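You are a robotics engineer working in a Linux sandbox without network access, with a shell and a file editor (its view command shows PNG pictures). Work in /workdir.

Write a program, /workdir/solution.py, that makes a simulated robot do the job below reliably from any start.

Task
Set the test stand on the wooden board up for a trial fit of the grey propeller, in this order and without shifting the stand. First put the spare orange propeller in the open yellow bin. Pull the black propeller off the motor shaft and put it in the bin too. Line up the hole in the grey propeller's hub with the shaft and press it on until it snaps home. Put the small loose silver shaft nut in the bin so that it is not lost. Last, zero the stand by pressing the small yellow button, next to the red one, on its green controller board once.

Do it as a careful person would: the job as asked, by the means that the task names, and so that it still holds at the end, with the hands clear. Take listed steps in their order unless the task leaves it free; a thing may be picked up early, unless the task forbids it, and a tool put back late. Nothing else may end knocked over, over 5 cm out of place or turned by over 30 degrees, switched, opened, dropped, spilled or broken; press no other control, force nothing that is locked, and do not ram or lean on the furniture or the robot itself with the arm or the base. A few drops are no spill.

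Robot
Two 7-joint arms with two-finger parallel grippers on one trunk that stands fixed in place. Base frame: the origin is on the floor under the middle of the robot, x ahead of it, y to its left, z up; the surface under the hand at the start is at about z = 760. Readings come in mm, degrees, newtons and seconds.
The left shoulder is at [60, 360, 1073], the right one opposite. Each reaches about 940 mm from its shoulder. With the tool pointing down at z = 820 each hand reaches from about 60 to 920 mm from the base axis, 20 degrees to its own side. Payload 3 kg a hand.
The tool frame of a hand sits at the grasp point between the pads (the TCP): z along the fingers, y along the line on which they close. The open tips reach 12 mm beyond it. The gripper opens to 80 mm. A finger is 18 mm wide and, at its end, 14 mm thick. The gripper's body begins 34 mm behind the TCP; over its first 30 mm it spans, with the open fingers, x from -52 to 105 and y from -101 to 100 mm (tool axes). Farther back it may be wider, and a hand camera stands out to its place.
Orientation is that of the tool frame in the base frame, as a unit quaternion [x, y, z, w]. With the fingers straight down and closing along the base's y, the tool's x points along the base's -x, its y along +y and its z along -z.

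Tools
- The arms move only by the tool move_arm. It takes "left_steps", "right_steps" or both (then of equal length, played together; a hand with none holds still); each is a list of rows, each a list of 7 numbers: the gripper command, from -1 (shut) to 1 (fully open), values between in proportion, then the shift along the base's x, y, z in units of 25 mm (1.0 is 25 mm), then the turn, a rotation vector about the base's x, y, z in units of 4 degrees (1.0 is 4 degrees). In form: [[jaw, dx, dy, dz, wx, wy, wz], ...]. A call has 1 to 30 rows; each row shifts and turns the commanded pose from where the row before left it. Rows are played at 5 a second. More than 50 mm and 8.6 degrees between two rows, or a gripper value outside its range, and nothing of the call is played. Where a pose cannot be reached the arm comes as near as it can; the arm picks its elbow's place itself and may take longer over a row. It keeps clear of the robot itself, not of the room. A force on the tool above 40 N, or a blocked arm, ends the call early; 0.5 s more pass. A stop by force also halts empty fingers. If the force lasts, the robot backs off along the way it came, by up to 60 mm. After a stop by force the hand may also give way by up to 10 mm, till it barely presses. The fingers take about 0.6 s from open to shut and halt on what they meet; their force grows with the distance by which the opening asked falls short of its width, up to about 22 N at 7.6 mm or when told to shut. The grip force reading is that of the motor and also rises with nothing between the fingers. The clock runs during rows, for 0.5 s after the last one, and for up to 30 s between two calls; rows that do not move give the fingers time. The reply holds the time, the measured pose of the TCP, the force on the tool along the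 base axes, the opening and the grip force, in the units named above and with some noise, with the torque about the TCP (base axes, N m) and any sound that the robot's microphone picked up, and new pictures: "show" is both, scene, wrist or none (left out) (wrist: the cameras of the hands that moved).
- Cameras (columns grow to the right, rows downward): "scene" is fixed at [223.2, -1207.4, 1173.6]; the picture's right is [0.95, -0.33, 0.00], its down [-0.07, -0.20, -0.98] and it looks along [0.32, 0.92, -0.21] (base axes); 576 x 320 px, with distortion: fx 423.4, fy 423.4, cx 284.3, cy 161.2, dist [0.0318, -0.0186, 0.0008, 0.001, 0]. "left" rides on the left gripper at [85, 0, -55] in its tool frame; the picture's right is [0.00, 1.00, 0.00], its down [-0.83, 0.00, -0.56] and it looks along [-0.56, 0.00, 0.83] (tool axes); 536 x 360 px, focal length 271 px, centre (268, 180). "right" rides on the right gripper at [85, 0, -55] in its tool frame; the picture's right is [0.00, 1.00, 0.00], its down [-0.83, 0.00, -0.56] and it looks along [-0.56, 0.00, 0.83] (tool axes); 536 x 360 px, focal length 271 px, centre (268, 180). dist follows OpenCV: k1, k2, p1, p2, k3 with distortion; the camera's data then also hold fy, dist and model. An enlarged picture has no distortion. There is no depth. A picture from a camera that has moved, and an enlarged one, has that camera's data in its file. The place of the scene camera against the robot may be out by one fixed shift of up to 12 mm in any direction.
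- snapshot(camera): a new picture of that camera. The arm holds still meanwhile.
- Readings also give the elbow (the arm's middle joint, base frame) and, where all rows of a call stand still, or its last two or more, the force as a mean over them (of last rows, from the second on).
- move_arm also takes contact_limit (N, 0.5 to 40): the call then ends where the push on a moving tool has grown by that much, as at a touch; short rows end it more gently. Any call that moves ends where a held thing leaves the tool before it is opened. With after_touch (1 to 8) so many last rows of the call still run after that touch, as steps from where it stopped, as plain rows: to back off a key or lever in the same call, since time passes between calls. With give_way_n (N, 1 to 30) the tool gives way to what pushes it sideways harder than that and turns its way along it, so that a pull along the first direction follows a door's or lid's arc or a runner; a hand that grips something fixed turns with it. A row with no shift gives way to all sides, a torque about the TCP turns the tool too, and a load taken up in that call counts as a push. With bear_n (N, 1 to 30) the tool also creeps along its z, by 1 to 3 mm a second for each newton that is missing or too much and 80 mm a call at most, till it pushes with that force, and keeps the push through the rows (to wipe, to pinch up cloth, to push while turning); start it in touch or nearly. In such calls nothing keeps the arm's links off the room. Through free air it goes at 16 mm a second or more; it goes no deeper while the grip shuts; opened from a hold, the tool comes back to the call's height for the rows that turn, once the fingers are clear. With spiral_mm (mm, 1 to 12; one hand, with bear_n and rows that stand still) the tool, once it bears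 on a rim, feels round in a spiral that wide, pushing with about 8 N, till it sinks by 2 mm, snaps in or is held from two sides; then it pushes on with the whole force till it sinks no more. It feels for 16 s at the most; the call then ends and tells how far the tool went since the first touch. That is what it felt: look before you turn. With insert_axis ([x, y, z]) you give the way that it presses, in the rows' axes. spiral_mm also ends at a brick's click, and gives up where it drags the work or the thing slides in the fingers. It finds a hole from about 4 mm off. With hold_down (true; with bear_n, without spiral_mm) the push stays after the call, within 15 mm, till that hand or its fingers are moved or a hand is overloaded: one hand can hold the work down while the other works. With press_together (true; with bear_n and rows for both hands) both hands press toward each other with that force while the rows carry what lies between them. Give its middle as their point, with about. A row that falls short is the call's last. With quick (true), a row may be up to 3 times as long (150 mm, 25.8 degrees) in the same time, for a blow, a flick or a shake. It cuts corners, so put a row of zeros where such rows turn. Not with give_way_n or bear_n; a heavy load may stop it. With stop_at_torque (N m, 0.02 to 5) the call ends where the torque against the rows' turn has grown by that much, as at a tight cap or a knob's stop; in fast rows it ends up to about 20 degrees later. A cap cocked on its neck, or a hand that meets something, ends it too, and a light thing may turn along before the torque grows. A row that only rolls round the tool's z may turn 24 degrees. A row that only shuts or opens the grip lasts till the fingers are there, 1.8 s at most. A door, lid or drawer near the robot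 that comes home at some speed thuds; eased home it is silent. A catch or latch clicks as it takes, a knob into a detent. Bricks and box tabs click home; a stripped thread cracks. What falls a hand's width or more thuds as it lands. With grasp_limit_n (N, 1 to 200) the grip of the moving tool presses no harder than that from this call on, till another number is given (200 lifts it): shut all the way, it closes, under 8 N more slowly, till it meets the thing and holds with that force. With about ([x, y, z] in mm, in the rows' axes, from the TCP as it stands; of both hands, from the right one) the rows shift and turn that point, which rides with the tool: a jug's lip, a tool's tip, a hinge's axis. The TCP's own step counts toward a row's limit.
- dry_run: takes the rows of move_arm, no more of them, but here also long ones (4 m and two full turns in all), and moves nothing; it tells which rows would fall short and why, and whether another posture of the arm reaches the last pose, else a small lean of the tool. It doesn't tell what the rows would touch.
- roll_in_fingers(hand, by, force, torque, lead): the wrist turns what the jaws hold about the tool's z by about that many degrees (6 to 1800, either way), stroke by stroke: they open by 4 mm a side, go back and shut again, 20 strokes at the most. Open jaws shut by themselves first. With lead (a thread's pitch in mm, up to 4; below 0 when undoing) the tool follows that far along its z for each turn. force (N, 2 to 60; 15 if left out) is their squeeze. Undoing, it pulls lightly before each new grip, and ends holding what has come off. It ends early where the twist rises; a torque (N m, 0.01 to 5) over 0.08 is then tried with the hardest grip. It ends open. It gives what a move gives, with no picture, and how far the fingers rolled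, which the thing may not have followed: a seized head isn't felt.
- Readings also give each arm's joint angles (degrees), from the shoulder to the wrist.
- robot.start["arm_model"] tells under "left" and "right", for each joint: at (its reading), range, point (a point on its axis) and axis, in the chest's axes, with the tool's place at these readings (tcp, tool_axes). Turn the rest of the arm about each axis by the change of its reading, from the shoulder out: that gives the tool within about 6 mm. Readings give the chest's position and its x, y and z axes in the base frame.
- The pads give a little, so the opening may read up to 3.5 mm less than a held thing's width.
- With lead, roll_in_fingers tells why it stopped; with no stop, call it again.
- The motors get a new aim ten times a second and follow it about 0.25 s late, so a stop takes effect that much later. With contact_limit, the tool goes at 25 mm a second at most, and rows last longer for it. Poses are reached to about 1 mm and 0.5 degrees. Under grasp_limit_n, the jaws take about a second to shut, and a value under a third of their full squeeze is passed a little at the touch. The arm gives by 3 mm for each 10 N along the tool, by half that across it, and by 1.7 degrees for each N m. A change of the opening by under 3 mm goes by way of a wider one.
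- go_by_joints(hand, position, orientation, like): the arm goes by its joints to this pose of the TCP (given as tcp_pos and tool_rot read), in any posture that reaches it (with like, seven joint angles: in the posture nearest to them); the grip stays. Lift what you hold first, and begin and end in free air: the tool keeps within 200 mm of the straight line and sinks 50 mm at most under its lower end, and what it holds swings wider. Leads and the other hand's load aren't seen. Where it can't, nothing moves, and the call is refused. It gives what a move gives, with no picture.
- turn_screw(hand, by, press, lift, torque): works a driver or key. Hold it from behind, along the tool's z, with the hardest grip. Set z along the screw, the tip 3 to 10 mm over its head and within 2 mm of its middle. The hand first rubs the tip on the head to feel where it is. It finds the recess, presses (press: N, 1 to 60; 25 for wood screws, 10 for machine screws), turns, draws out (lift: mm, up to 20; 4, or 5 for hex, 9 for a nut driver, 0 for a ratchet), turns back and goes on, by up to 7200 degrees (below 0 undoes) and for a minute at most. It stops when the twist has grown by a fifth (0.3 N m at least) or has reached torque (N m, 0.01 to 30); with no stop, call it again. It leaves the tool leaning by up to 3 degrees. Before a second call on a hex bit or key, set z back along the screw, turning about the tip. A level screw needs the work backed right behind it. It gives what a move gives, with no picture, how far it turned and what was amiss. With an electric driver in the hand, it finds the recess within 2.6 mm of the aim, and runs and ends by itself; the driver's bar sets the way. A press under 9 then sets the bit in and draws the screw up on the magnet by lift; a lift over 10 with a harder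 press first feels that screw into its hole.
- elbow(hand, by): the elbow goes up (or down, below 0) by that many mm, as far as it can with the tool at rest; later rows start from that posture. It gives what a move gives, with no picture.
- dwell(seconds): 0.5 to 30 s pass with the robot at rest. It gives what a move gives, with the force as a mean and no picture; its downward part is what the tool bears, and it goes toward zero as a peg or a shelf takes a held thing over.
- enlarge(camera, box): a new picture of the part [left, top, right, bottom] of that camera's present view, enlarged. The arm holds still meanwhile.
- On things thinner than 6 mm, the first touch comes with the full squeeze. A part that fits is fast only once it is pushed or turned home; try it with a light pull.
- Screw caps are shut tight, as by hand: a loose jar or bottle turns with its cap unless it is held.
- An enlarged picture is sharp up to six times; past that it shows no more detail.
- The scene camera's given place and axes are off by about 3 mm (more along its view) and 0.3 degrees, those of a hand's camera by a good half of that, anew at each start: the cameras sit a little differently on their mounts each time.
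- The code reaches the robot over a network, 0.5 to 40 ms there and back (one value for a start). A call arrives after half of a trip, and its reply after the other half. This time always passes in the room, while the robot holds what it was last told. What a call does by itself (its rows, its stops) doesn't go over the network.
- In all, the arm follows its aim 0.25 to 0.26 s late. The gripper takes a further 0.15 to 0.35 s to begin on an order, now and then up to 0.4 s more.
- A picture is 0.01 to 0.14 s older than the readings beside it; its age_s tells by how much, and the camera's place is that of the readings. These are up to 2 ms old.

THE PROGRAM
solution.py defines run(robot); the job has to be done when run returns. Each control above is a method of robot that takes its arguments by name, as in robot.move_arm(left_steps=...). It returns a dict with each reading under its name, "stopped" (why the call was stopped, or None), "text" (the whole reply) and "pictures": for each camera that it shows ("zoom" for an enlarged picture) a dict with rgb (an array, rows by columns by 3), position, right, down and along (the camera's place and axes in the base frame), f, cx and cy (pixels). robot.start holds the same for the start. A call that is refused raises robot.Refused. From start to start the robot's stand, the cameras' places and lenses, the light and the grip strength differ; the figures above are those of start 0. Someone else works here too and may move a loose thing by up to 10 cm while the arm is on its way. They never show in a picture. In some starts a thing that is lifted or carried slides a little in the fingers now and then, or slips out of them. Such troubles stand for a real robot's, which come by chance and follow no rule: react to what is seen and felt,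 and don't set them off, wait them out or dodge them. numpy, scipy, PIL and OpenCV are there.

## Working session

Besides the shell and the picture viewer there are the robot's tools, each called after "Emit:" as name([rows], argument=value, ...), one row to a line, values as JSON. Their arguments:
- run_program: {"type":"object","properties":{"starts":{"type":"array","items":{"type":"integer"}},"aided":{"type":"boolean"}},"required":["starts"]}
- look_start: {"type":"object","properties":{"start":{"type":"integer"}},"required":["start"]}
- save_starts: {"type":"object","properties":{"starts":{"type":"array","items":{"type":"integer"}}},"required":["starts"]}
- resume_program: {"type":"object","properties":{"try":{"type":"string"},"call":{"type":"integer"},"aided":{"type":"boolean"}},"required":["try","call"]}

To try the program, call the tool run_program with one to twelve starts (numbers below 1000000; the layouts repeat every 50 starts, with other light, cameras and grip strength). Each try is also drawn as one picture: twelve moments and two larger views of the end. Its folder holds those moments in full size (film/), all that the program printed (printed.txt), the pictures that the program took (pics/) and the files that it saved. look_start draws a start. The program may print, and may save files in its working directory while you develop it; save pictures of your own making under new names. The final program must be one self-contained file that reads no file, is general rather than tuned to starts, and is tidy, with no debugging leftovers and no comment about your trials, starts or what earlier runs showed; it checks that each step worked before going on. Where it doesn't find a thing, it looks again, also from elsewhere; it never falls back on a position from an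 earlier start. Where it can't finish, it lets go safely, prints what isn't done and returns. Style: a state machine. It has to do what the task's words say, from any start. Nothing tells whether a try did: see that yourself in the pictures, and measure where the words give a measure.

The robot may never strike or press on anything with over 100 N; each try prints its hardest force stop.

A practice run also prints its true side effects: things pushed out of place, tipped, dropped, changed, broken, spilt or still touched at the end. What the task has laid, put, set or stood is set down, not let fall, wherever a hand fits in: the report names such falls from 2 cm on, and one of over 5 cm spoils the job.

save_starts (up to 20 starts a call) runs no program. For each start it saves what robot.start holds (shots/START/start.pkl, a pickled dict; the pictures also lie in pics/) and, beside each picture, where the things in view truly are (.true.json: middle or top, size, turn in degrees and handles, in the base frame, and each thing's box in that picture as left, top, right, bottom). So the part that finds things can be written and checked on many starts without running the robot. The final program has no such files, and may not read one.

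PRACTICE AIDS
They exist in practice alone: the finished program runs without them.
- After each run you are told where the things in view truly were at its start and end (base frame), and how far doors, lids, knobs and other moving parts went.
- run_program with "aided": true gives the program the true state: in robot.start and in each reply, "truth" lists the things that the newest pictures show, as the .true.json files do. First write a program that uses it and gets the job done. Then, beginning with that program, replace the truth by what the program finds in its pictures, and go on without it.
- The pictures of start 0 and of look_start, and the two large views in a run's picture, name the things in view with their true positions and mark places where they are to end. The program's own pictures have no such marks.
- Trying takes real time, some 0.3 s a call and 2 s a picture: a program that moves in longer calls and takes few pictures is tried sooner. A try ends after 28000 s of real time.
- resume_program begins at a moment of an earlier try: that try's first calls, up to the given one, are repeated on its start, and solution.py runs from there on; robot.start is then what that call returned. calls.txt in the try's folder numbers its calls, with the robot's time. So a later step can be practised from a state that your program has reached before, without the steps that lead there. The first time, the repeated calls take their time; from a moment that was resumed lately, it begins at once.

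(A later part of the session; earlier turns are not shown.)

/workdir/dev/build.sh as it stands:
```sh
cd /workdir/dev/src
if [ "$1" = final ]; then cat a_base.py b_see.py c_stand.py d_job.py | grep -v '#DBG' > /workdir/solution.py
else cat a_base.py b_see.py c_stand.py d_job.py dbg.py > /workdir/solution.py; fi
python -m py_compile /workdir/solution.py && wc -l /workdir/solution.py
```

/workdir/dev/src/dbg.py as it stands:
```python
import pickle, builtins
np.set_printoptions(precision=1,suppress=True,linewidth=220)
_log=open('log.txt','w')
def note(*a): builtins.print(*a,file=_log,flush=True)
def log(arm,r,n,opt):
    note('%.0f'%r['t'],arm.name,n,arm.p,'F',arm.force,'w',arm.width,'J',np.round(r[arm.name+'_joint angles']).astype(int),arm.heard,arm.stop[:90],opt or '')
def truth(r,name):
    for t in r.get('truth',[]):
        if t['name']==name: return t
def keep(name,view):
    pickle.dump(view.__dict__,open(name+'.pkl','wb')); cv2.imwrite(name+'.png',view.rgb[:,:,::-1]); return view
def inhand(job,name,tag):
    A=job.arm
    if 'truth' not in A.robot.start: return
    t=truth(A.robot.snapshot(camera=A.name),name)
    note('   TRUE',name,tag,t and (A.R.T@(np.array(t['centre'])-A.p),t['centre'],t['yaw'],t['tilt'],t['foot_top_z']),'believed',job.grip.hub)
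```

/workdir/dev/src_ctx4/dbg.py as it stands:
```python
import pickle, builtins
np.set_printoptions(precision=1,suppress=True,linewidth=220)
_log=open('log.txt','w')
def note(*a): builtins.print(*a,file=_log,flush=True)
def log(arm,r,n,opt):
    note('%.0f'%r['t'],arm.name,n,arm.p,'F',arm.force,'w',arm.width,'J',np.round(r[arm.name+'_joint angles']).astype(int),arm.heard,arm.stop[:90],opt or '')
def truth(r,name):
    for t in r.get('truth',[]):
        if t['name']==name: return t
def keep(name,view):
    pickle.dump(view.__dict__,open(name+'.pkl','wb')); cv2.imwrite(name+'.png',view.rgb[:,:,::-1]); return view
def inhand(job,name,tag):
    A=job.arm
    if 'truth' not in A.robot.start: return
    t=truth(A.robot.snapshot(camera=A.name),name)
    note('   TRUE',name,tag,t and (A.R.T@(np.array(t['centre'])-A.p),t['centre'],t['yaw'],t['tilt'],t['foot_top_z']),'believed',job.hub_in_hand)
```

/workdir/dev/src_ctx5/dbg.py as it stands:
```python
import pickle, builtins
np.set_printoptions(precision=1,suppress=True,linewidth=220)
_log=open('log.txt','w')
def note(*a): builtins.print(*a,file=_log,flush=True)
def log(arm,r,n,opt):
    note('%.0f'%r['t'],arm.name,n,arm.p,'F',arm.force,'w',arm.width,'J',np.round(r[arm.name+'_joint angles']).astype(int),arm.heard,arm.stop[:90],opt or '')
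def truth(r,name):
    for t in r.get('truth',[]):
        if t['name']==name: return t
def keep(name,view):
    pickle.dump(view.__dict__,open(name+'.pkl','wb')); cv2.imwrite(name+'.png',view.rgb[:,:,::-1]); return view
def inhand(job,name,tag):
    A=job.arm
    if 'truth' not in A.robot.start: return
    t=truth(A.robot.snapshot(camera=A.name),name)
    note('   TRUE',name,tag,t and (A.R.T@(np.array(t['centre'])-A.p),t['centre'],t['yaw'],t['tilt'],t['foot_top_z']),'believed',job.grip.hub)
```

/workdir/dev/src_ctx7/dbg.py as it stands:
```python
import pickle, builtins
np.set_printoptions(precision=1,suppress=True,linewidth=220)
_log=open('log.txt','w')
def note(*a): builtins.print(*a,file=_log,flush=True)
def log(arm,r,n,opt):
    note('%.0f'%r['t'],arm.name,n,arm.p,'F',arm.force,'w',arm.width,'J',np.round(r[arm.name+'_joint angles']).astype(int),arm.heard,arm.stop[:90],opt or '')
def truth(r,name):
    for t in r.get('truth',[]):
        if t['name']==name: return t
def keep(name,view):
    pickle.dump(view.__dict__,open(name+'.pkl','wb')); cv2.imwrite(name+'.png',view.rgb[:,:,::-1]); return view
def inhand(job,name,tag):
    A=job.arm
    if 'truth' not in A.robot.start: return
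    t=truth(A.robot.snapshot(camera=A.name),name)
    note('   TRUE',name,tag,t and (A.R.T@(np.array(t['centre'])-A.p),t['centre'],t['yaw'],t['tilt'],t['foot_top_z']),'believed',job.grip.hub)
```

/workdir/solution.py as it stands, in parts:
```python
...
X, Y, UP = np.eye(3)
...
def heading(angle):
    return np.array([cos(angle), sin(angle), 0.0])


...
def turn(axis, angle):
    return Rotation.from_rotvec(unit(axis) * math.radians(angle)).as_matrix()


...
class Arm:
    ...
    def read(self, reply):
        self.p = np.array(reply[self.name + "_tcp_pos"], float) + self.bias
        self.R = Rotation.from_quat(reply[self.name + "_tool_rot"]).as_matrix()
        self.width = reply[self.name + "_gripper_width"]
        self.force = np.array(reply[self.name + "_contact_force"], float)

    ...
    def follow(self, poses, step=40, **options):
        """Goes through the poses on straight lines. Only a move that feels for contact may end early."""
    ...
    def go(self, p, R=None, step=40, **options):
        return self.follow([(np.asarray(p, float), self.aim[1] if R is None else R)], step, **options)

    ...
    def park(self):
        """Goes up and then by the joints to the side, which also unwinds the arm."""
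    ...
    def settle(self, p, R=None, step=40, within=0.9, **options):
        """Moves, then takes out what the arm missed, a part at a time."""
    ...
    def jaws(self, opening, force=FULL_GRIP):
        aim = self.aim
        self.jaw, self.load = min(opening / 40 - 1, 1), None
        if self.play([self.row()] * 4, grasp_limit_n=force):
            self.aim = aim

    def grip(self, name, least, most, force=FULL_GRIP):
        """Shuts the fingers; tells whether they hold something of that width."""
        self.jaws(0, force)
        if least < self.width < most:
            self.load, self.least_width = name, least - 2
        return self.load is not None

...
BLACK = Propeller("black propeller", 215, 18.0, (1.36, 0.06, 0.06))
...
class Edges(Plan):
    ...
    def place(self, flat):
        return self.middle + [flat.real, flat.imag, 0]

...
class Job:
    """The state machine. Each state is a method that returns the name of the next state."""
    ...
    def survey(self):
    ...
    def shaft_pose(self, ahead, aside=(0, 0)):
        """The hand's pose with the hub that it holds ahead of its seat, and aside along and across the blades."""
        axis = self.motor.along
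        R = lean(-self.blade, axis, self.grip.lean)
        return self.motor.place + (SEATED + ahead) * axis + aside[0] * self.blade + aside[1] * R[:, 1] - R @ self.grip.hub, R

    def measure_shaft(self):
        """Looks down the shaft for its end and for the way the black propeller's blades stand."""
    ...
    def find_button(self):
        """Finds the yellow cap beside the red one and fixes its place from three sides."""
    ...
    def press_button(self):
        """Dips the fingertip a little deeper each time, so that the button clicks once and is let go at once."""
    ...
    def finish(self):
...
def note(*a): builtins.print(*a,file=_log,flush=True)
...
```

View /workdir/dev/m.png

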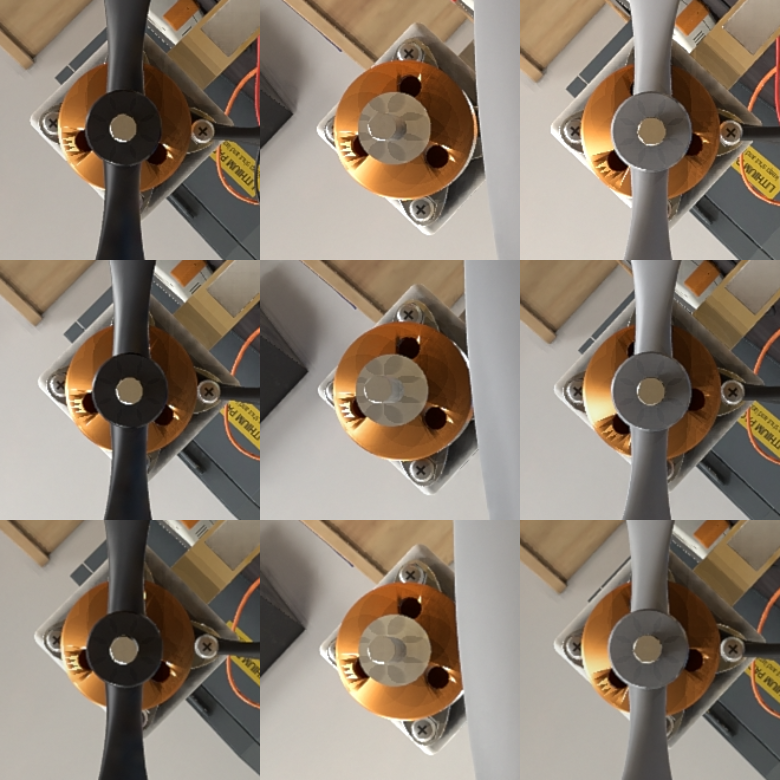

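```bash
cd /workdir; cat > dev/t_bell.py <<'E'


def run(robot):
    job=Job(robot)
    job.survey()
    job.measure_shaft()
    arm,axis=job.arm,job.motor.along
    arm.go(*job.shaft_pose(35)); arm.go(*job.shaft_pose(14),step=10)
    arm.settle(*job.shaft_pose(0),step=4,contact_limit=4)
    arm.grip(BLACK.name,11,15.5)
    poses=[]
    s=np.sign((turn(axis,10)@job.blade-job.blade)@UP)
    for i in range(10):
        job.blade=turn(axis,5*s)@job.blade
        poses.append(job.shaft_pose(0))
    arm.follow(poses)
    arm.jaws(32); arm.go(arm.p+60*axis,step=8); arm.park()
E
bash dev/build.sh; cat dev/t_bell.py >> solution.py
```

```text
1548 /workdir/solution.py
```

Emit:
run_program(starts=[41], aided=true)

```text
start 41: the program ran to its end; ended at 73 s after 38 calls; force stops 0; side effects: none; picture: runs/046_start41/film.png
truly, at the start (base frame, mm): orange propeller middle [500.0, -220.0, 765.0], turned -90.0 degrees; parts bin middle [500.0, 230.0, 822.0], turned -90.0 degrees; motor bell middle [777.0, -63.0, 874.0], turned to 0.0 degrees (shut 0.0, open 360.0); black propeller middle [761.0, -47.0, 874.0], turned -134.0 degrees; spinner nut middle [593.0, -120.0, 765.0], turned -90.0 degrees; marker pen middle [410.0, -400.0, 769.0], turned -90.0 degrees; grey propeller middle [530.0, 0.0, 765.0], turned 0.0 degrees; 4 mm hex key middle [680.0, -415.0, 762.0], turned -70.0 degrees
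truly, at the end (base frame, mm): orange propeller middle [500.0, -220.0, 765.0], turned -90.0 degrees; parts bin middle [500.0, 230.0, 822.0], turned -90.0 degrees; motor bell middle [777.0, -63.0, 874.0], turned to -48.9 degrees (shut 0.0, open 360.0); black propeller middle [761.0, -47.0, 874.0], turned -134.0 degrees; spinner nut middle [593.0, -120.0, 765.0], turned -90.0 degrees; marker pen middle [410.0, -400.0, 769.0], turned -90.0 degrees; 4 mm hex key middle [680.0, -415.0, 762.0], turned -70.0 degrees; small battery middle [735.0, -530.0, 778.0], turned 178.0 degrees; cell key middle [719.0, -662.0, 783.0], slid to -0.0 (shut 0.0, open 2.0); solder reel middle [705.0, 685.0, 779.0], turned -90.0 degrees; cell checker middle [732.0, -661.0, 773.0], turned -82.0 degrees; plug adapter middle [731.0, 396.0, 764.0], turned -75.0 degrees
truly, parts that move: motor bell turns from 0 (shut) to 360 (open) degrees: 0 at the start, -50.3 to 0 on the way, -48.9 at the end; cell key slides from 0 (shut) to 2 (open) mm: -0 at the start, -0 to -0 on the way, -0 at the end
```

```bash
cd /workdir; sed -n '/>>>> find_button/,$p' runs/045_start36/log.txt | cut -c1-200; grep -h "^motor" runs/045_start36/log.txt; for f in runs/04[2-5]_start*/log.txt; do echo -n "$f "; grep -h "^button" $f | cut -c1-40 | tr '\n' ' '; grep -B1 "^inserted" $f | awk 'NR%3==1{printf "%s ",$1}'; grep -B2 "^inserted" $f | awk 'NR==1{printf "%s ",$1}'; grep -h "^held hub" $f | cut -c1-34; done
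```

```text
>>>> find_button
277 left 1 [ 535.3  228.1 1079.5] F [ 0.3  0.5 -0.4] w 19.7 J [  6  12   7 100   6 101  12]   
parked left [ 458.6  539.9 1079.9]
285 right 26 [ 847.4 -184.1  971.5] F [ 0.  -0.1  0.3] w 0.1 J [  10   42    3   79    4   37 -124]   
287 right 5 [ 796.6 -226.4  905. ] F [-0.1  0.7 -0.1] w 0.1 J [   9   37    2   98    8   22 -127]   
288 right 6 [ 864.8 -181.7  828.6] F [-0.2 -0.4 -0.7] w 0.1 J [  11   59    1   70    5   28 -122]   
button [ 859.8 -182.5  784.2] [ 859.8 -182.5  783.4] 0.2209347081865252
>>>> press_button
290 right 4 [ 865.4 -180.8  808.3] F [ 0.1  0.3 -0.3] w 0.1 J [  11   62    2   69    4   27 -122]   
291 right 2 [ 865.  -180.5  807.9] F [-0.6  0.   0. ] w 0.1 J [  11   62    2   69    4   27 -122]   
292 right 2 [ 865.7 -179.3  807.4] F [ 0.5 -0.5 -0.2] w 0.1 J [  11   62    2   68    4   27 -122]   
293 right 2 [ 865.7 -179.4  806.8] F [-0.2  0.2  0.3] w 0.1 J [  12   62    0   68    7   27 -123]   
294 right 2 [ 865.4 -180.5  806.1] F [ 1.  -1.2 -0.9] w 0.1 J [  12   62    0   69    6   27 -123]   
294 right 2 [ 865.9 -180.2  805.8] F [-0.5  0.3  0.1] w 0.1 J [  12   62    0   68    6   27 -123]   
295 right 2 [ 865.6 -180.4  805.6] F [ 0.5  0.4 -0.5] w 0.1 J [  12   62    0   68    6   27 -123]   
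296 right 2 [ 864.5 -180.8  804.4] F [-1.7  0.3 -0.7] w 0.1 J [  12   62    0   69    6   26 -123]   
297 right 2 [ 865.3 -181.3  804. ] F [-0.1 -0.1 -0.6] w 0.1 J [  12   62    0   69    6   27 -123] heard: click  
click at [-0.2 -0.9 -1.8]
299 right 7 [ 807.2 -195.2 1004.3] F [0.3 0.2 0.6] w 0.1 J [  12   32    0   91    6   34 -122]   
301 right 4 [ 807.2 -195.2 1004.3] F [ 0.1 -1.2  0.8] w 24.0 J [  12   32    0   91    6   34 -122]   {'grasp_limit_n': 200}
302 right 5 [ 798.5 -196.9 1026.9] F [-0.2 -0.1 -0.4] w 24.0 J [  12   28    0   93    6   36 -122]   
303 right 2 [ 797.4 -197.2 1080.8] F [ 0.7 -0.2  0.2] w 24.0 J [  12   25    0   89    5   43 -121]   
parked right [ 459.8 -540.  1079.6]
motor Sighting(place=array([761.1, -46.7, 874. ]), along=array([-0.7,  0.7,  0. ]), score=0.7443192601203918)
runs/042_start12/log.txt button [ 909.3 -232.9  782.7] [ 909.3 -2 238 253 220 held hub [-0.2  0.4  0. ] 0.25 0.5
held hub [-0.1 -0.1 -0. ] 0.0 0.52
runs/042_start24/log.txt button [ 859.4 -232.7  783.8] [ 859.4 -2 212 205 held hub [0.2 0.1 0. ] 0.75 0.5391
runs/042_start25/log.txt button [ 860.1 -183.2  784.6] [ 860.  -1 226 221 held hub [3.2 0.2 0. ] -0.5 0.3893
runs/042_start26/log.txt button [ 859.5 -231.8  783.5] [ 859.5 -2 223 235 206 held hub [-0.4 -0.1  0. ] 0.5 0.56
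held hub [ 1.6 -0.   0. ] 0.25 0.5
runs/042_start27/log.txt button [ 912.2 -182.   784.7] [ 912.4 -1 242 236 held hub [ 0.6 -0.   0. ] 1.0 0.58
runs/042_start28/log.txt 228 211 held hub [0.2 0.  0. ] 1.0 0.53564
runs/043_start28/log.txt button [ 860.2 -182.7  784.1] [ 860.5 -1 218 209 held hub [ 0.2 -0.2  0. ] 0.75 0.5
runs/043_start29/log.txt button [ 859.9 -182.2  784.2] [ 860.1 -1 228 222 held hub [ 0.2 -0.1  0. ] 0.25 0.5
runs/043_start30/log.txt button [ 860.1 -182.3  784. ] [ 860.  -1 222 212 held hub [-0.2  0.1  0. ] 0.0 0.55
runs/043_start31/log.txt button [ 860.6 -182.8  784.6] [ 860.9 -1 221 205 held hub [ 0.2 -0.1  0. ] 1.25 0.5
runs/043_start32/log.txt button [ 760.4 -183.4  784.5] [ 760.4 -1 221 236 204 held hub [-0.2  0.2  0. ] 1.5 0.52
held hub [ 0.1 -0.2  0. ] 1.5 0.53
runs/043_start33/log.txt 214 204 held hub [-0.2  0.1  0. ] 0.5 0.54
runs/044_start29/log.txt button [ 860.  -182.5  784.2] [ 860.2 -1 241 254 223 held hub [-0.1 -0.1  0. ] 0.25 0.5
held hub [ 0.1 -0.1 -0. ] 0.0 0.60
runs/044_start33/log.txt button [ 909.9 -181.6  783.9] [ 909.9 -1 225 220 held hub [-0.1  0.1 -0. ] 0.0 0.55
runs/044_start34/log.txt button [ 859.3 -181.8  783.6] [ 859.6 -1 224 218 held hub [ 0.3 -0.3  0. ] 0.5 0.56
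runs/044_start35/log.txt button [ 860.5 -183.3  784.6] [ 860.7 -1 225 220 held hub [-0.1 -0.3  0. ] 1.5 0.51
runs/045_start36/log.txt button [ 859.8 -182.5  784.2] [ 859.8 -1 216 199 held hub [-0.2  0.2  0. ] 0.75 0.5
runs/045_start37/log.txt button [ 860.3 -183.4  784.6] [ 860.3 -1 222 208 held hub [-0.9  0.2  0. ] 1.0 0.52
runs/045_start38/log.txt button [ 860.4 -183.   784.1] [ 860.5 -1 234 248 216 held hub [-0.5 -0.1  0. ] 0.5 0.51
held hub [0.1 0.1 0. ] 0.5 0.52409
runs/045_start39/log.txt button [ 909.5 -182.   783.8] [ 909.5 -1 215 203 held hub [-0.5  0.1  0. ] 1.0 0.57
runs/045_start40/log.txt button [ 910.3 -183.2  784.4] [ 910.5 -1 215 204 held hub [ 0.3 -0.2  0. ] 1.25 0.5
runs/045_start41/log.txt button [ 860.2 -183.2  784. ] [ 860.3 -1 211 204 held hub [-0.2  0.1 -0. ] 0.0 0.59
runs/045_start42/log.txt button [ 759.8 -182.7  784.6] [ 759.8 -1 218 208 held hub [-0.2  0.   0. ] 1.0 0.54
runs/045_start43/log.txt button [ 759.7 -181.   783. ] [ 759.7 -1 213 206 held hub [-0.   0.1  0. ] 0.25 0.5
```

```bash
cd /workdir; for f in runs/04[2-5]_start*/log.txt; do echo -n "${f:5:11} "; grep -h "^button" $f | tr '\n' ' '| cut -c1-62| tr '\n' ' '; grep -h "^click at" $f; done; cat dev/t_press.py
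```

```text
042_start12 button [ 909.3 -232.9  782.7] [ 909.3 -232.5  781.9] 0.3343927 click at [ 0.5 -0.4  0.6]
042_start24 button [ 859.4 -232.7  783.8] [ 859.4 -233.   783. ] 0.3260217 click at [-0.1  0.2  0.1]
042_start25 button [ 860.1 -183.2  784.6] [ 860.  -183.3  783.8] 0.1424495 click at [ 0.1 -0.9 -0.8]
042_start26 button [ 859.5 -231.8  783.5] [ 859.5 -231.8  782.7] 0.0716045 click at [-1.2  0.5 -0.8]
042_start27 button [ 912.2 -182.   784.7] [ 912.4 -181.7  783.9] 0.3548916 click at [ 0.1 -0.9  0.5]
042_start28 043_start28 button [ 860.2 -182.7  784.1] [ 860.5 -182.9  783.3] 0.4170256 click at [-0.6  0.1 -0.7]
043_start29 button [ 859.9 -182.2  784.2] [ 860.1 -182.6  783.4] 0.3520185 click at [0.7 0.7 0.6]
043_start30 button [ 860.1 -182.3  784. ] [ 860.  -182.5  783.2] 0.2024626 click at [0.5 0.9 0.5]
043_start31 button [ 860.6 -182.8  784.6] [ 860.9 -183.3  783.8] 0.5137453 click at [ 0.6 -0.9  0. ]
043_start32 button [ 760.4 -183.4  784.5] [ 760.4 -183.3  783.7] 0.1477765 click at [-0.5 -0.3 -0.3]
043_start33 044_start29 button [ 860.  -182.5  784.2] [ 860.2 -182.6  783.4] 0.2416127 click at [ 0.1 -1.4  0.5]
044_start33 button [ 909.9 -181.6  783.9] [ 909.9 -181.8  783.1] 0.4283201 click at [-0.5 -0.6 -0.3]
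044_start34 button [ 859.3 -181.8  783.6] [ 859.6 -181.5  782.8] 0.3771053 click at [0.2 0.9 1.1]
044_start35 button [ 860.5 -183.3  784.6] [ 860.7 -183.4  783.8] 0.1954864 click at [-0.9 -0.  -0.8]
045_start36 button [ 859.8 -182.5  784.2] [ 859.8 -182.5  783.4] 0.2209347 click at [-0.2 -0.9 -1.8]
045_start37 button [ 860.3 -183.4  784.6] [ 860.3 -183.7  783.8] 0.2882731 click at [-0.4 -0.3 -0.3]
045_start38 button [ 860.4 -183.   784.1] [ 860.5 -183.1  783.3] 0.2001147 click at [-0.9  1.  -0.8]
045_start39 button [ 909.5 -182.   783.8] [ 909.5 -182.   783. ] 0.0403242 click at [ 0.1  0.5 -0.2]
045_start40 button [ 910.3 -183.2  784.4] [ 910.5 -183.4  783.6] 0.3104380 click at [0.6 0.4 0. ]
045_start41 button [ 860.2 -183.2  784. ] [ 860.3 -183.3  783.2] 0.1980844 click at [ 0.1 -0.1  0.2]
045_start42 button [ 759.8 -182.7  784.6] [ 759.8 -183.3  783.8] 0.4876109 click at [ 0.1 -1.  -1.6]
045_start43 button [ 759.7 -181.   783. ] [ 759.7 -181.1  782.2] 0.2191951 click at [0.6 0.7 1.1]


def run(robot):
    job=Job(robot); job.survey(); job.undone=['zero']
    def where(tag):
        r=robot.snapshot(camera=job.arm.name)
        note('  TRUTH',tag,[(t['name'],t['centre'],t.get('yaw'),t.get('tilt')) for t in r['truth'] if 'zero' in t['name'] or 'controller' in t['name']])
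    play=Arm.play
    def spy(self,rows,**o):
        ok=play(self,rows,**o)
        if len(rows)==2 and rows[1][3]>0.1: where('dip')
        return ok
    Arm.play=spy
    for k in range(4):
        job.undone=['zero']
        job.find_button(); where('before'); job.press_button()
    job.finish()
```

```bash
cd /workdir; python - <<'E'
import cv2,numpy as np,glob
out=[]
for s in ('045_start36','045_start42','045_start37','045_start41'):
    z=sorted(glob.glob('runs/%s/pics/*_zoom.png'%s))
    out.append(cv2.imread(z[-1]))
cv2.imwrite('dev/m.png',np.vstack([np.hstack(out[:2]),np.hstack(out[2:])]))
E
```

```text
(no output)
```

View /workdir/dev/m.png

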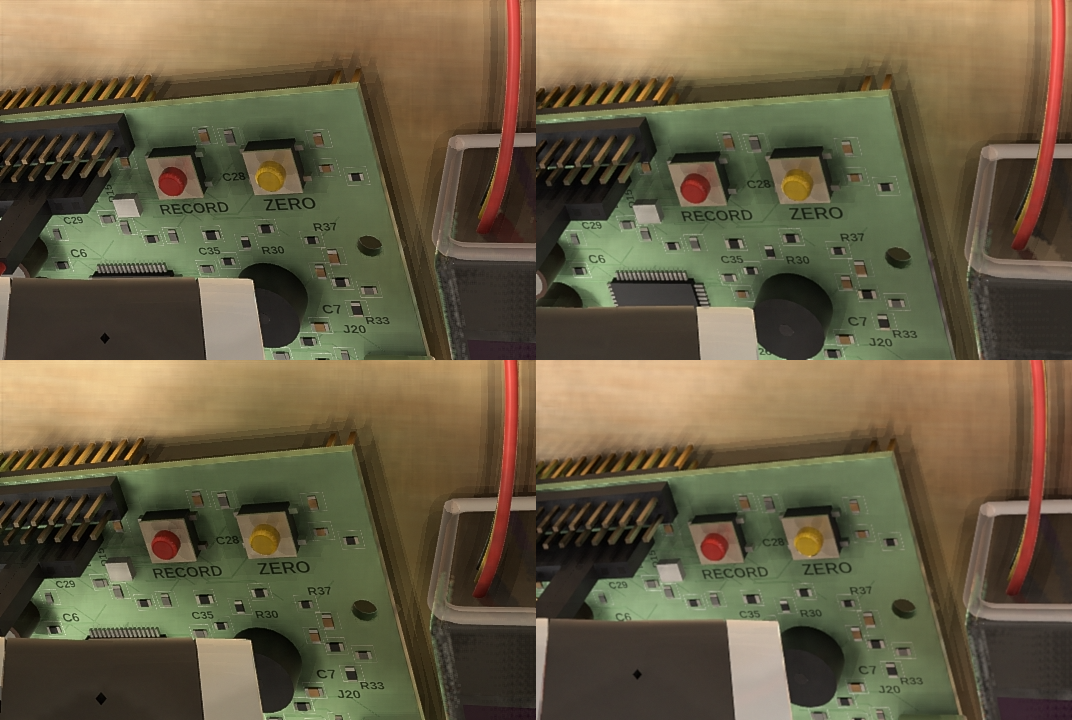

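```bash
cd /workdir; cat > dev/t_press2.py <<'E'


OFFS={0:[(0,0),(-1.5,0),(1.5,0),(0,-1.5),(0,1.5),(-3,0),(3,0)],1:[(0,0),(0,-3),(0,3),(-1.5,-1.5),(1.5,-1.5),(-1.5,1.5),(1.5,1.5)]}
def run(robot):
    job=Job(robot); job.survey(); job.undone=['zero']
    k=int(job.motor.place[0]>790)
    def where():
        r=robot.snapshot(camera=job.arm.name)
        return [t['centre'] for t in r['truth'] if 'zero' in t['name']]
    for a,b in OFFS[k]:
        job.undone=['zero']
        job.find_button(); before=job.button.copy()
        h=heading(job.press_heading)
        job.button=job.button+a*h+b*np.cross(UP,h)
        note('OFFSET',a,b,'heading %.0f'%job.press_heading,before)
        try: job.press_button()
        except Trouble as t: note('TROUBLE',t)
    job.find_button()
    job.finish()
E
bash dev/build.sh; cat dev/t_press2.py >> solution.py
```

```text
1548 /workdir/solution.py
```

Emit:
run_program(starts=[41,40], aided=true)

```text
start 41: the program ran to its end; ended at 164 s after 136 calls; force stops 0; side effects: none; picture: runs/047_start41/film.png
truly, at the start (base frame, mm): orange propeller middle [500.0, -220.0, 765.0], turned -90.0 degrees; parts bin middle [500.0, 230.0, 822.0], turned -90.0 degrees; motor bell middle [777.0, -63.0, 874.0], turned to 0.0 degrees (shut 0.0, open 360.0); black propeller middle [761.0, -47.0, 874.0], turned -134.0 degrees; spinner nut middle [593.0, -120.0, 765.0], turned -90.0 degrees; marker pen middle [410.0, -400.0, 769.0], turned -90.0 degrees; grey propeller middle [530.0, 0.0, 765.0], turned 0.0 degrees; 4 mm hex key middle [680.0, -415.0, 762.0], turned -70.0 degrees
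truly, at the end (base frame, mm): orange propeller middle [500.0, -220.0, 765.0], turned -90.0 degrees; parts bin middle [500.0, 230.0, 822.0], turned -90.0 degrees; motor bell middle [777.0, -63.0, 874.0], turned to 0.0 degrees (shut 0.0, open 360.0); black propeller middle [761.0, -47.0, 874.0], turned -134.0 degrees; spinner nut middle [593.0, -120.0, 765.0], turned -90.0 degrees; zero button middle [861.0, -183.0, 785.0], slid to -0.0 (shut 0.0, open 1.0); marker pen middle [410.0, -400.0, 769.0], turned -90.0 degrees; 4 mm hex key middle [680.0, -415.0, 762.0], turned -70.0 degrees; small battery middle [735.0, -530.0, 778.0], turned 178.0 degrees; cell key middle [719.0, -662.0, 783.0], slid to -0.0 (shut 0.0, open 2.0); solder reel middle [705.0, 685.0, 779.0], turned -90.0 degrees; cell checker middle [732.0, -661.0, 773.0], turned -82.0 degrees; plug adapter middle [731.0, 396.0, 764.0], turned -75.0 degrees
truly, parts that move: motor bell turns from 0 (shut) to 360 (open) degrees: 0 at the start, 0 to 0 on the way, 0 at the end; cell key slides from 0 (shut) to 2 (open) mm: -0 at the start, -0 to -0 on the way, -0 at the end; zero button slides from 0 (shut) to 1 (open) mm: -0 at the start, -0 to -0 on the way, -0 at the end; record button slides from 0 (shut) to 1 (open) mm: -0 at the start, -0 to -0 on the way, -0 at the end
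All steps are done.

start 40: the program ran to its end; ended at 178 s after 154 calls; force stops 0; side effects: none; picture: runs/047_start40/film.png
truly, at the start (base frame, mm): orange propeller middle [550.0, -220.0, 765.0], turned -90.0 degrees; parts bin middle [550.0, 230.0, 822.0], turned -90.0 degrees; motor bell middle [827.0, -63.0, 874.0], turned to 0.0 degrees (shut 0.0, open 360.0); black propeller middle [811.0, -47.0, 874.0], turned -134.0 degrees; spinner nut middle [643.0, -120.0, 765.0], turned -90.0 degrees; 4 mm hex key middle [730.0, -415.0, 762.0], turned -70.0 degrees; grey propeller middle [580.0, 0.0, 765.0], turned 0.0 degrees; marker pen middle [460.0, -400.0, 769.0], turned -90.0 degrees; pliers middle [785.0, 267.0, 768.0], turned -8.0 degrees; big battery middle [830.0, -180.0, 781.0], turned 148.0 degrees; logger's USB plug middle [857.0, -399.0, 764.0], turned 96.0 degrees; small battery middle [785.0, -530.0, 778.0], turned 178.0 degrees; balance wire middle [918.0, -217.0, 780.0]; balance wire middle [918.0, -218.0, 778.0]
truly, at the end (base frame, mm): orange propeller middle [550.0, -220.0, 765.0], turned -90.0 degrees; parts bin middle [550.0, 230.0, 822.0], turned -90.0 degrees; motor bell middle [827.0, -63.0, 874.0], turned to 0.0 degrees (shut 0.0, open 360.0); black propeller middle [811.0, -47.0, 874.0], turned -134.0 degrees; spinner nut middle [643.0, -120.0, 765.0], turned -90.0 degrees; zero button middle [911.0, -181.0, 785.0], slid to -0.0 (shut 0.0, open 1.0); marker pen middle [460.0, -400.0, 769.0], turned -90.0 degrees; 4 mm hex key middle [730.0, -415.0, 762.0], turned -70.0 degrees; small battery middle [785.0, -530.0, 778.0], turned 178.0 degrees; cell key middle [769.0, -662.0, 783.0], slid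 to -0.0 (shut 0.0, open 2.0)
truly, parts that move: motor bell turns from 0 (shut) to 360 (open) degrees: 0 at the start, 0 to 0 on the way, 0 at the end; cell key slides from 0 (shut) to 2 (open) mm: -0 at the start, -0 to -0 on the way, -0 at the end; zero button slides from 0 (shut) to 1 (open) mm: -0 at the start, -0 to -0 on the way, -0 at the end; record button slides from 0 (shut) to 1 (open) mm: -0 at the start, -0 to -0 on the way, -0 at the end
All steps are done.
```

```bash
cd /workdir; for s in 41 40; do grep -h "^OFFSET\|^click at\|TROUBLE\|passed its\|^button" runs/047_start$s/log.txt | cut -c1-130 | awk '/^button/{b=$0;next}{print}END{print b}'; done
```

```text
OFFSET 0 0 heading 20 [ 860.5 -183.2  783.9]
click at [-0.4 -0.1 -0.2]
OFFSET -1.5 0 heading 20 [ 860.4 -183.3  784.4]
click at [-0.4  0.3 -1.1]
OFFSET 1.5 0 heading 20 [ 860.5 -183.2  783.9]
click at [0.1 0.2 1. ]
OFFSET 0 -1.5 heading 20 [ 860.6 -183.1  783.7]
click at [-0.3 -0.5  0.2]
OFFSET 0 1.5 heading 20 [ 860.8 -183.4  784.2]
click at [-0.  -0.2  0.1]
OFFSET -3 0 heading 20 [ 860.6 -183.2  784.2]
click at [-0.  -0.4 -0.8]
OFFSET 3 0 heading 20 [ 860.8 -183.6  784.8]
click at [-0.7  0.1  1.2]
button [ 860.9 -183.2  784.3] [ 860.9 -183.8  783.5] 0.44957084888712984
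OFFSET 0 0 heading 20 [ 910.4 -183.4  784.4]
click at [-0.7 -0.2 -0.3]
OFFSET 0 -3 heading 19 [ 910.5 -183.6  784.7]
click at [-0.8 -0.   0.3]
OFFSET 0 3 heading 20 [ 910.8 -183.6  785.1]
click at [-0.3 -0.7 -1.8]
OFFSET -1.5 -1.5 heading 20 [ 911.  -183.1  784.7]
click at [-0.1  1.2 -0.6]
OFFSET 1.5 -1.5 heading 20 [ 910.8 -183.4  785.2]
click at [-0.3 -0.2 -1.2]
OFFSET -1.5 1.5 heading 20 [ 911.4 -182.9  784.5]
click at [ 0.3  0.5 -2.5]
OFFSET 1.5 1.5 heading 21 [ 912.1 -180.8  785. ]
click at [-0.2  0.3 -0.4]
button [ 912.  -181.2  784.9] [ 912.1 -181.2  784.1] 0.26569694710150593
```

```bash
cd /workdir; python - <<'E'
s=open('dev/t_press2.py').read()
import re
s=re.sub(r"OFFS=.*\n","OFFS={0:[(0,-1.5),(0,-3),(0,-4.5),(0,-6),(-2,-1.5),(2,-1.5),(0,2),(0,3),(0,4.5),(0,-1.5)],1:[(0,-1.5),(0,-3),(0,-4.5),(-2,-3),(2,-3),(0,-1.5),(0,2),(0,3),(0,4.5),(0,-1.5)]}\n",s)
open('dev/t_press2.py','w').write(s)
E
bash dev/build.sh; cat dev/t_press2.py >> solution.py
```

```text
1548 /workdir/solution.py
```

Emit:
run_program(starts=[36,39], aided=true)

```text
start 36: the program ran to its end; ended at 231 s after 205 calls; force stops 0; side effects: none; picture: runs/048_start36/film.png
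truly, at the start (base frame, mm): orange propeller middle [500.0, -220.0, 765.0], turned -90.0 degrees; parts bin middle [500.0, 230.0, 822.0], turned -90.0 degrees; motor bell middle [777.0, -63.0, 874.0], turned to 0.0 degrees (shut 0.0, open 360.0); black propeller middle [761.0, -47.0, 874.0], turned -134.0 degrees; spinner nut middle [593.0, -120.0, 765.0], turned -90.0 degrees; pliers middle [735.0, 267.0, 768.0], turned -8.0 degrees; marker pen middle [410.0, -400.0, 769.0], turned -90.0 degrees; 4 mm hex key middle [680.0, -415.0, 762.0], turned -70.0 degrees
truly, at the end (base frame, mm): orange propeller middle [500.0, -220.0, 765.0], turned -90.0 degrees; parts bin middle [500.0, 230.0, 822.0], turned -90.0 degrees; motor bell middle [777.0, -63.0, 874.0], turned to 0.0 degrees (shut 0.0, open 360.0); black propeller middle [761.0, -47.0, 874.0], turned -134.0 degrees; spinner nut middle [593.0, -120.0, 765.0], turned -90.0 degrees; zero button middle [861.0, -180.0, 785.0], slid to -0.0 (shut 0.0, open 1.0); marker pen middle [410.0, -400.0, 769.0], turned -90.0 degrees; 4 mm hex key middle [680.0, -415.0, 762.0], turned -70.0 degrees; small battery middle [735.0, -530.0, 778.0], turned 178.0 degrees; cell key middle [719.0, -662.0, 783.0], slid to -0.0 (shut 0.0, open 2.0); solder reel middle [705.0, 685.0, 779.0], turned -90.0 degrees; cell checker middle [732.0, -660.0, 773.0], turned -82.0 degrees; plug adapter middle [731.0, 397.0, 764.0], turned -75.0 degrees
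truly, parts that move: motor bell turns from 0 (shut) to 360 (open) degrees: 0 at the start, 0 to 0 on the way, 0 at the end; cell key slides from 0 (shut) to 2 (open) mm: -0 at the start, -0 to -0 on the way, -0 at the end; zero button slides from 0 (shut) to 1 (open) mm: -0 at the start, -0 to -0 on the way, -0 at the end; record button slides from 0 (shut) to 1 (open) mm: -0 at the start, -0 to -0 on the way, -0 at the end
All steps are done.

start 39: the program ran to its end; ended at 205 s after 176 calls; force stops 0; side effects: none; picture: runs/048_start39/film.png
truly, at the start (base frame, mm): orange propeller middle [550.0, -220.0, 765.0], turned -90.0 degrees; parts bin middle [550.0, 230.0, 822.0], turned -90.0 degrees; motor bell middle [827.0, -63.0, 874.0], turned to 0.0 degrees (shut 0.0, open 360.0); black propeller middle [811.0, -47.0, 874.0], turned -134.0 degrees; spinner nut middle [643.0, -120.0, 765.0], turned -90.0 degrees; grey propeller middle [580.0, 0.0, 765.0], turned 0.0 degrees
truly, at the end (base frame, mm): orange propeller middle [550.0, -220.0, 765.0], turned -90.0 degrees; parts bin middle [550.0, 230.0, 822.0], turned -90.0 degrees; motor bell middle [827.0, -63.0, 874.0], turned to 0.0 degrees (shut 0.0, open 360.0); black propeller middle [811.0, -47.0, 874.0], turned -134.0 degrees; spinner nut middle [643.0, -120.0, 765.0], turned -90.0 degrees; zero button middle [907.0, -187.0, 785.0], slid to -0.0 (shut 0.0, open 1.0); marker pen middle [460.0, -400.0, 769.0], turned -90.0 degrees; 4 mm hex key middle [730.0, -415.0, 762.0], turned -70.0 degrees; small battery middle [785.0, -530.0, 778.0], turned 178.0 degrees; solder reel middle [755.0, 685.0, 779.0], turned -90.0 degrees; cell key middle [769.0, -662.0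, 783.0], slid to -0.0 (shut 0.0, open 2.0)
truly, parts that move: motor bell turns from 0 (shut) to 360 (open) degrees: 0 at the start, 0 to 0 on the way, 0 at the end; cell key slides from 0 (shut) to 2 (open) mm: -0 at the start, -0 to -0 on the way, -0 at the end; zero button slides from 0 (shut) to 1 (open) mm: -0 at the start, -0 to 0.1 on the way, -0 at the end; record button slides from 0 (shut) to 1 (open) mm: -0 at the start, -0 to -0 on the way, -0 at the end
All steps are done.
```

```bash
cd /workdir; for s in 36 39; do grep -h "^OFFSET\|^click at\|TROUBLE\|passed its\|^button" runs/048_start$s/log.txt | cut -c1-130 | awk '/^button/{b=$0;next}{print}END{print b}'; done
```

```text
OFFSET 0 -1.5 heading 20 [ 860.2 -182.7  784.5]
click at [-1.6  0.3 -1.7]
OFFSET 0 -3 heading 20 [ 860.2 -182.6  784. ]
click at [ 0.8  1.1 -0.5]
OFFSET 0 -4.5 heading 21 [ 861.6 -182.4  784.3]
click at [ 0.3 -0.5 -1.3]
OFFSET 0 -6 heading 21 [ 861.1 -182.   783.6]
click at [ 0.7 -0.7 -0.6]
OFFSET -2 -1.5 heading 20 [ 861.7 -181.7  784.1]
click at [-0.6  0.5 -1.7]
OFFSET 2 -1.5 heading 19 [ 860.6 -182.   785. ]
click at [-0.5  0.1  0. ]
OFFSET 0 2 heading 20 [ 860.6 -181.6  784.3]
click at [ 0.3  1.7 -0.7]
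OFFSET 0 3 heading 20 [ 861.  -181.7  784.8]
click at [ 0.4  0.6 -0.7]
OFFSET 0 4.5 heading 20 [ 860.9 -180.7  784.6]
click at [-1.4 -0.3 -2.2]
OFFSET 0 -1.5 heading 20 [ 860.8 -180.7  784.8]
click at [-1.2 -0.7 -1.8]
button [ 860.7 -181.   785.2] [ 860.7 -180.7  784.4] 0.22595410666905014
OFFSET 0 -1.5 heading 21 [ 909.8 -182.3  784.1]
click at [-1.6 -0.9 -1.1]
OFFSET 0 -3 heading 20 [ 910.3 -182.3  784.1]
click at [-0.3 -0.2  0.2]
OFFSET 0 -4.5 heading 20 [ 911.1 -181.   783.3]
click at [-0.1 -0.4 -0.2]
OFFSET -2 -3 heading 19 [ 911.2 -180.5  783.8]
click at [-0.  -0.2 -0.6]
OFFSET 2 -3 heading 19 [ 911.4 -181.1  783.5]
click at [0.6 0.5 0.4]
OFFSET 0 -1.5 heading 19 [ 912.6 -181.9  784.3]
click at [ 0.1 -0.8  0.1]
OFFSET 0 2 heading 18 [ 912.8 -181.5  784. ]
click at [-0.4  0.2 -0.1]
OFFSET 0 3 heading 20 [ 914.4 -179.1  783.6]
click at [ 0.8 -0.4  0.3]
OFFSET 0 4.5 heading 20 [ 913.7 -178.5  783.8]
click at [-0.3  0.1 -0.3]
OFFSET 0 -1.5 heading 16 [ 907.1 -186.5  784.1]
click at [-0.5  0.7 -1.2]
button [ 907.  -186.4  783.6] [ 907.  -186.3  782.8] 0.10327812298680569
```

```bash
cd /workdir; grep -h "click" runs/0[0-2]*/log.txt runs/0[0-2]*/printed.txt 2>/dev/null | grep -v "^click at" | sed 's/J \[[^]]*\]//' | cut -c1-260 | head -40; grep -l "click.*click" runs/*/log.txt runs/*/printed.txt | head
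```

```text
>> c2 2 [-0.   0.   8.3] a touch in row 6; it went on from row 9 | heard: click, click
>> c5 3 [ 1.4  0.1 -1.3] heard: click, click, click | stopped in row 4 (right hand): the force on the too
>> jab5 2 [0.3 0.7 5.2] heard: click, click
>> c2 3 [-0.9 -0.3  5.3] a touch in row 7; it went on from row 9 | heard: click, click, click
>> c5 3 [ 0.2 -0.7 -3.4] heard: click, click, click | stopped in row 4 (right hand): the force on the too
>> jab5 2 [0.4 0.6 4. ] heard: click, click
>> c2 4 [-0.6 -0.2  6.4] a touch in row 8; it went on from row 9 | heard: click, click, click, click
>> c5 1 [ 0.7 -0.7 -4.8] heard: click | stopped in row 4 (right hand): the force on the tool changed by a
>> c2 2 [-0.3 -0.3  8.9] a touch in row 5; it went on from row 9 | heard: click, click
>> c5 2 [ 0.5  0.6 -2.1] heard: click, click | stopped in row 4 (right hand): the force on the tool chang
>> jab5 1 [-0.2  0.5  5.9] heard: click
>> two 1 [ 0.9 -0.6  5.6] heard: click
>> c2 4 [0.1 0.6 5.8] a touch in row 7; it went on from row 9 | heard: click, click, click, click
>> c5 1 [ 0.2 -0.1 -4.6] heard: click | stopped in row 4 (right hand): the force on the tool changed by a
>> step 1 1 [-0.5 -1.4  5.9] a touch in row 9; it went on from row 13 | heard: click
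>> step 2 2 [-0.6 -0.4  5.6] a touch in row 5; it went on from row 7 | heard: click, clic
>> step 2 1 [-0.3  0.4  6.2] a touch in row 5; it went on from row 7 | heard: click
>> step 4 4 [ 0.2 -0.   5.9] a touch in row 3; it went on from row 4 | heard: click, clic
>> step 1 3 [-5.9 -1.6  1.6] heard: click, click, click | stopped in row 13 (right hand):
68 fix right [ 823.4 -192.1  797.8] err [-6.  -1.7 -1.4] 0.0 F [-0.5 -0.8  0.6] w 0.0 30.0   right hand out of reach, approached as far as the arm can: row 1 (row 1: the arm is stretched; short by 6.0 mm and 0.0 degrees) | heard: click, click
>> step 2 4 [-6.3 -1.7  9.3] a touch in row 4; it went on from row 7 | heard: click, clic
>> step 2 1 [-5.6 -1.4  8.1] a touch in row 5; it went on from row 7 | heard: click
85  right [ 816.5 -191.1  795.8] err [-2.3 -0.7 -0.4] 0.1 F [ 0.2 -0.2  1.4] w 0.0 30.0   heard: click
>> step 1 2 [-1.9  1.4  9.2] a touch in row 7; it went on from row 13 | heard: click, cli
>> step 2 2 [-0.9 -1.5  8.8] a touch in row 3; it went on from row 7 | heard: click, clic
>> step 4 4 [-2.2 -0.8  9.5] a touch in row 3; it went on from row 4 | heard: click, clic
>> step 1 4 [-0.8 -0.5  6.5] a touch in row 8; it went on from row 13 | heard: click, cli
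>> step 2 4 [-0.6  0.7  7.3] a touch in row 6; it went on from row 7 | heard: click, clic
>> step 2 3 [0.6 0.5 7.3] a touch in row 5; it went on from row 7 | heard: click, clic
>> step 4 2 [-1.1 -0.6  7.6] a touch in row 3; it went on from row 4 | heard: click, clic
>> step 1 2 [-2.  -0.5  6.6] a touch in row 7; it went on from row 13 | heard: click, cli
>> step 2 3 [-1.5 -1.7  7.6] a touch in row 5; it went on from row 7 | heard: click, clic
>> step 2 1 [-2.5  0.5  8. ] a touch in row 5; it went on from row 7 | heard: click
>> step 4 3 [-2.   0.6 -0.8] heard: click, click, click | stopped in row 4 (right hand): 
>> 40 30 -3 [910.0, -233.0, 785.0] 15 [-0.1 -1.8 -2.8] [-1.1 -1.2  1.9] clicks 1 0
>> 40 30 -3 [911.0, -232.0, 785.0] 10 [-0.5  0.4 -2.1] [-0.3  0.1  2.4] clicks 1 0
>> 40 30 -3 [911.0, -232.0, 785.0] 11 [-0.3 -1.8 -2.9] [-0.7 -0.1  0.6] clicks 3 0
>> 40 30 -3 [911.0, -232.0, 785.0] 9 [ 1.5 -0.1 -1.7] [-0.3 -0.6  0.5] clicks 1 0
>> 40 30 -1.5 [911.0, -232.0, 785.0] 8 [-0.7  1.1 -1.1] [0.2 0.1 1.3] clicks 1 0
>> 40 30 -1.5 [910.0, -232.0, 785.0] 11 [ 0.   1.1 -1.3] [0.5 0.3 1.6] clicks 1 0
runs/015_start1/log.txt
runs/015_start8/log.txt
runs/017_start1/log.txt
runs/013_start0/printed.txt
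runs/014_start1/printed.txt
runs/014_start3/printed.txt
runs/014_start7/printed.txt
runs/014_start9/printed.txt
```

```bash
cd /workdir; grep -h "heard: click" runs/0[2-4]*/log.txt | sed 's/.*heard: //' | cut -c1-40 | sort | uniq -c; grep -l "click.*click" runs/*/log.txt; grep -c "heard: click" runs/01[5-9]*/log.txt | tr '\n' ' '; sed -n '/OFFSET 0 4.5/,/click at/p' runs/048_start39/log.txt | cut -c1-150
```

```text
     77 click  
runs/015_start1/log.txt
runs/015_start8/log.txt
runs/017_start1/log.txt
runs/015_start1/log.txt:8 runs/015_start8/log.txt:6 runs/017_start1/log.txt:20 runs/018_start1/log.txt:0 runs/019_start0/log.txt:0 runs/019_start11/log.txt:0 OFFSET 0 4.5 heading 20 [ 913.7 -178.5  783.8]
170 right 4 [ 916.8 -172.2  809.2] F [0.2 0.7 0.2] w 0.1 J [   4   78   18   42  -19   34 -113]   
171 right 2 [ 916.2 -172.2  808.3] F [-1.1  0.1  0.3] w 0.1 J [   4   78   18   43  -19   34 -112]   
172 right 2 [ 916.  -172.6  807.5] F [ 0.1  0.9 -0.8] w 0.1 J [   4   78   18   43  -19   34 -112]   
172 right 2 [ 916.  -172.8  807.1] F [ 0.4 -0.4 -0.2] w 0.1 J [   4   78   18   42  -19   34 -112]   
174 right 2 [ 916.6 -172.8  807.2] F [ 0.8 -0.5  0.5] w 0.1 J [   4   78   18   42  -19   34 -113]   
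174 right 2 [ 916.3 -172.7  805.6] F [0.  0.4 0.5] w 0.1 J [   4   78   18   42  -19   34 -113] heard: click  
click at [-0.3  0.1 -0.3]
```

```bash
cd /workdir; for f in runs/04[2-5]_start*/log.txt; do echo -n "${f:5:11} "; grep -h "propeller down" $f | sed 's/TRUE//; s/propeller down//; s/(array([^)]*),//; s/believed.*//' | tr '\n' ' '; echo; done
```

```text
042_start12     orange   [547.0, 180.0, 812.0], 19.0, 74, [755.0, 869.0])      black   [550.0, 179.0, 813.0], 172.0, 106, [715.0, 910.0])  
042_start24     orange   [500.0, 181.0, 811.0], 19.0, 75, [755.0, 867.0])      black   [500.0, 179.0, 813.0], 172.0, 106, [715.0, 911.0])  
042_start25     orange   [501.0, 231.0, 813.0], 19.0, 74, [755.0, 872.0])      black   [499.0, 231.0, 812.0], 173.0, 106, [714.0, 911.0])  
042_start26     black   [496.0, 180.0, 814.0], 172.0, 106, [716.0, 911.0])  
042_start27     orange   [552.0, 231.0, 811.0], 19.0, 75, [755.0, 868.0])      black   [546.0, 228.0, 813.0], 173.0, 106, [716.0, 911.0])  
042_start28     orange   [499.0, 232.0, 811.0], 19.0, 75, [755.0, 867.0])      black   [495.0, 230.0, 812.0], 173.0, 106, [714.0, 910.0])  
043_start28     orange   [502.0, 232.0, 812.0], 19.0, 75, [755.0, 869.0])      black   [497.0, 230.0, 814.0], 172.0, 106, [717.0, 912.0])  
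043_start29     orange   [502.0, 230.0, 811.0], 19.0, 75, [755.0, 867.0])      black   [497.0, 229.0, 812.0], 174.0, 106, [714.0, 910.0])  
043_start30     orange   [504.0, 233.0, 812.0], 19.0, 74, [755.0, 870.0])      black   [495.0, 230.0, 813.0], 173.0, 105, [716.0, 911.0])  
043_start31     orange   [499.0, 229.0, 811.0], 19.0, 75, [755.0, 867.0])      black   [498.0, 229.0, 813.0], 173.0, 106, [715.0, 910.0])  
043_start32     orange   [401.0, 229.0, 812.0], 19.0, 75, [755.0, 870.0])      black   [395.0, 230.0, 813.0], 173.0, 106, [715.0, 910.0])  
043_start33     orange   [553.0, 233.0, 813.0], 19.0, 75, [755.0, 871.0])      black   [547.0, 230.0, 815.0], 170.0, 106, [718.0, 911.0])  
044_start29     orange   [499.0, 230.0, 807.0], 20.0, 77, [755.0, 859.0])      black   [501.0, 230.0, 813.0], 173.0, 106, [715.0, 910.0])  
044_start33     orange   [551.0, 233.0, 812.0], 19.0, 75, [755.0, 870.0])      black   [550.0, 233.0, 812.0], 174.0, 106, [714.0, 911.0])  
044_start34     orange   [500.0, 230.0, 811.0], 19.0, 75, [755.0, 868.0])      black   [498.0, 225.0, 811.0], 172.0, 106, [714.0, 909.0])  
044_start35     orange   [499.0, 231.0, 812.0], 20.0, 76, [755.0, 869.0])      black   [494.0, 230.0, 815.0], 172.0, 106, [718.0, 912.0])  
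045_start36     orange   [503.0, 232.0, 812.0], 20.0, 75, [755.0, 869.0])      black   [499.0, 230.0, 813.0], 173.0, 106, [716.0, 911.0])  
045_start37     orange   [500.0, 231.0, 811.0], 19.0, 75, [755.0, 868.0])      black   [497.0, 229.0, 814.0], 171.0, 106, [717.0, 911.0])  
045_start38     orange   [503.0, 230.0, 813.0], 19.0, 75, [755.0, 871.0])      black   [502.0, 233.0, 813.0], 174.0, 105, [715.0, 911.0])  
045_start39     orange   [550.0, 231.0, 810.0], 19.0, 75, [755.0, 866.0])      black   [551.0, 230.0, 813.0], 173.0, 106, [715.0, 911.0])  
045_start40     orange   [555.0, 232.0, 812.0], 19.0, 74, [755.0, 869.0])      black   [549.0, 232.0, 814.0], 172.0, 106, [716.0, 911.0])  
045_start41     orange   [501.0, 231.0, 812.0], 19.0, 75, [755.0, 869.0])      black   [499.0, 232.0, 814.0], 172.0, 106, [717.0, 911.0])  
045_start42     orange   [399.0, 232.0, 812.0], 20.0, 75, [755.0, 869.0])      black   [399.0, 227.0, 813.0], 174.0, 106, [715.0, 911.0])  
045_start43     orange   [403.0, 232.0, 811.0], 19.0, 75, [755.0, 868.0])      black   [398.0, 229.0, 814.0], 172.0, 106, [716.0, 911.0])  
```

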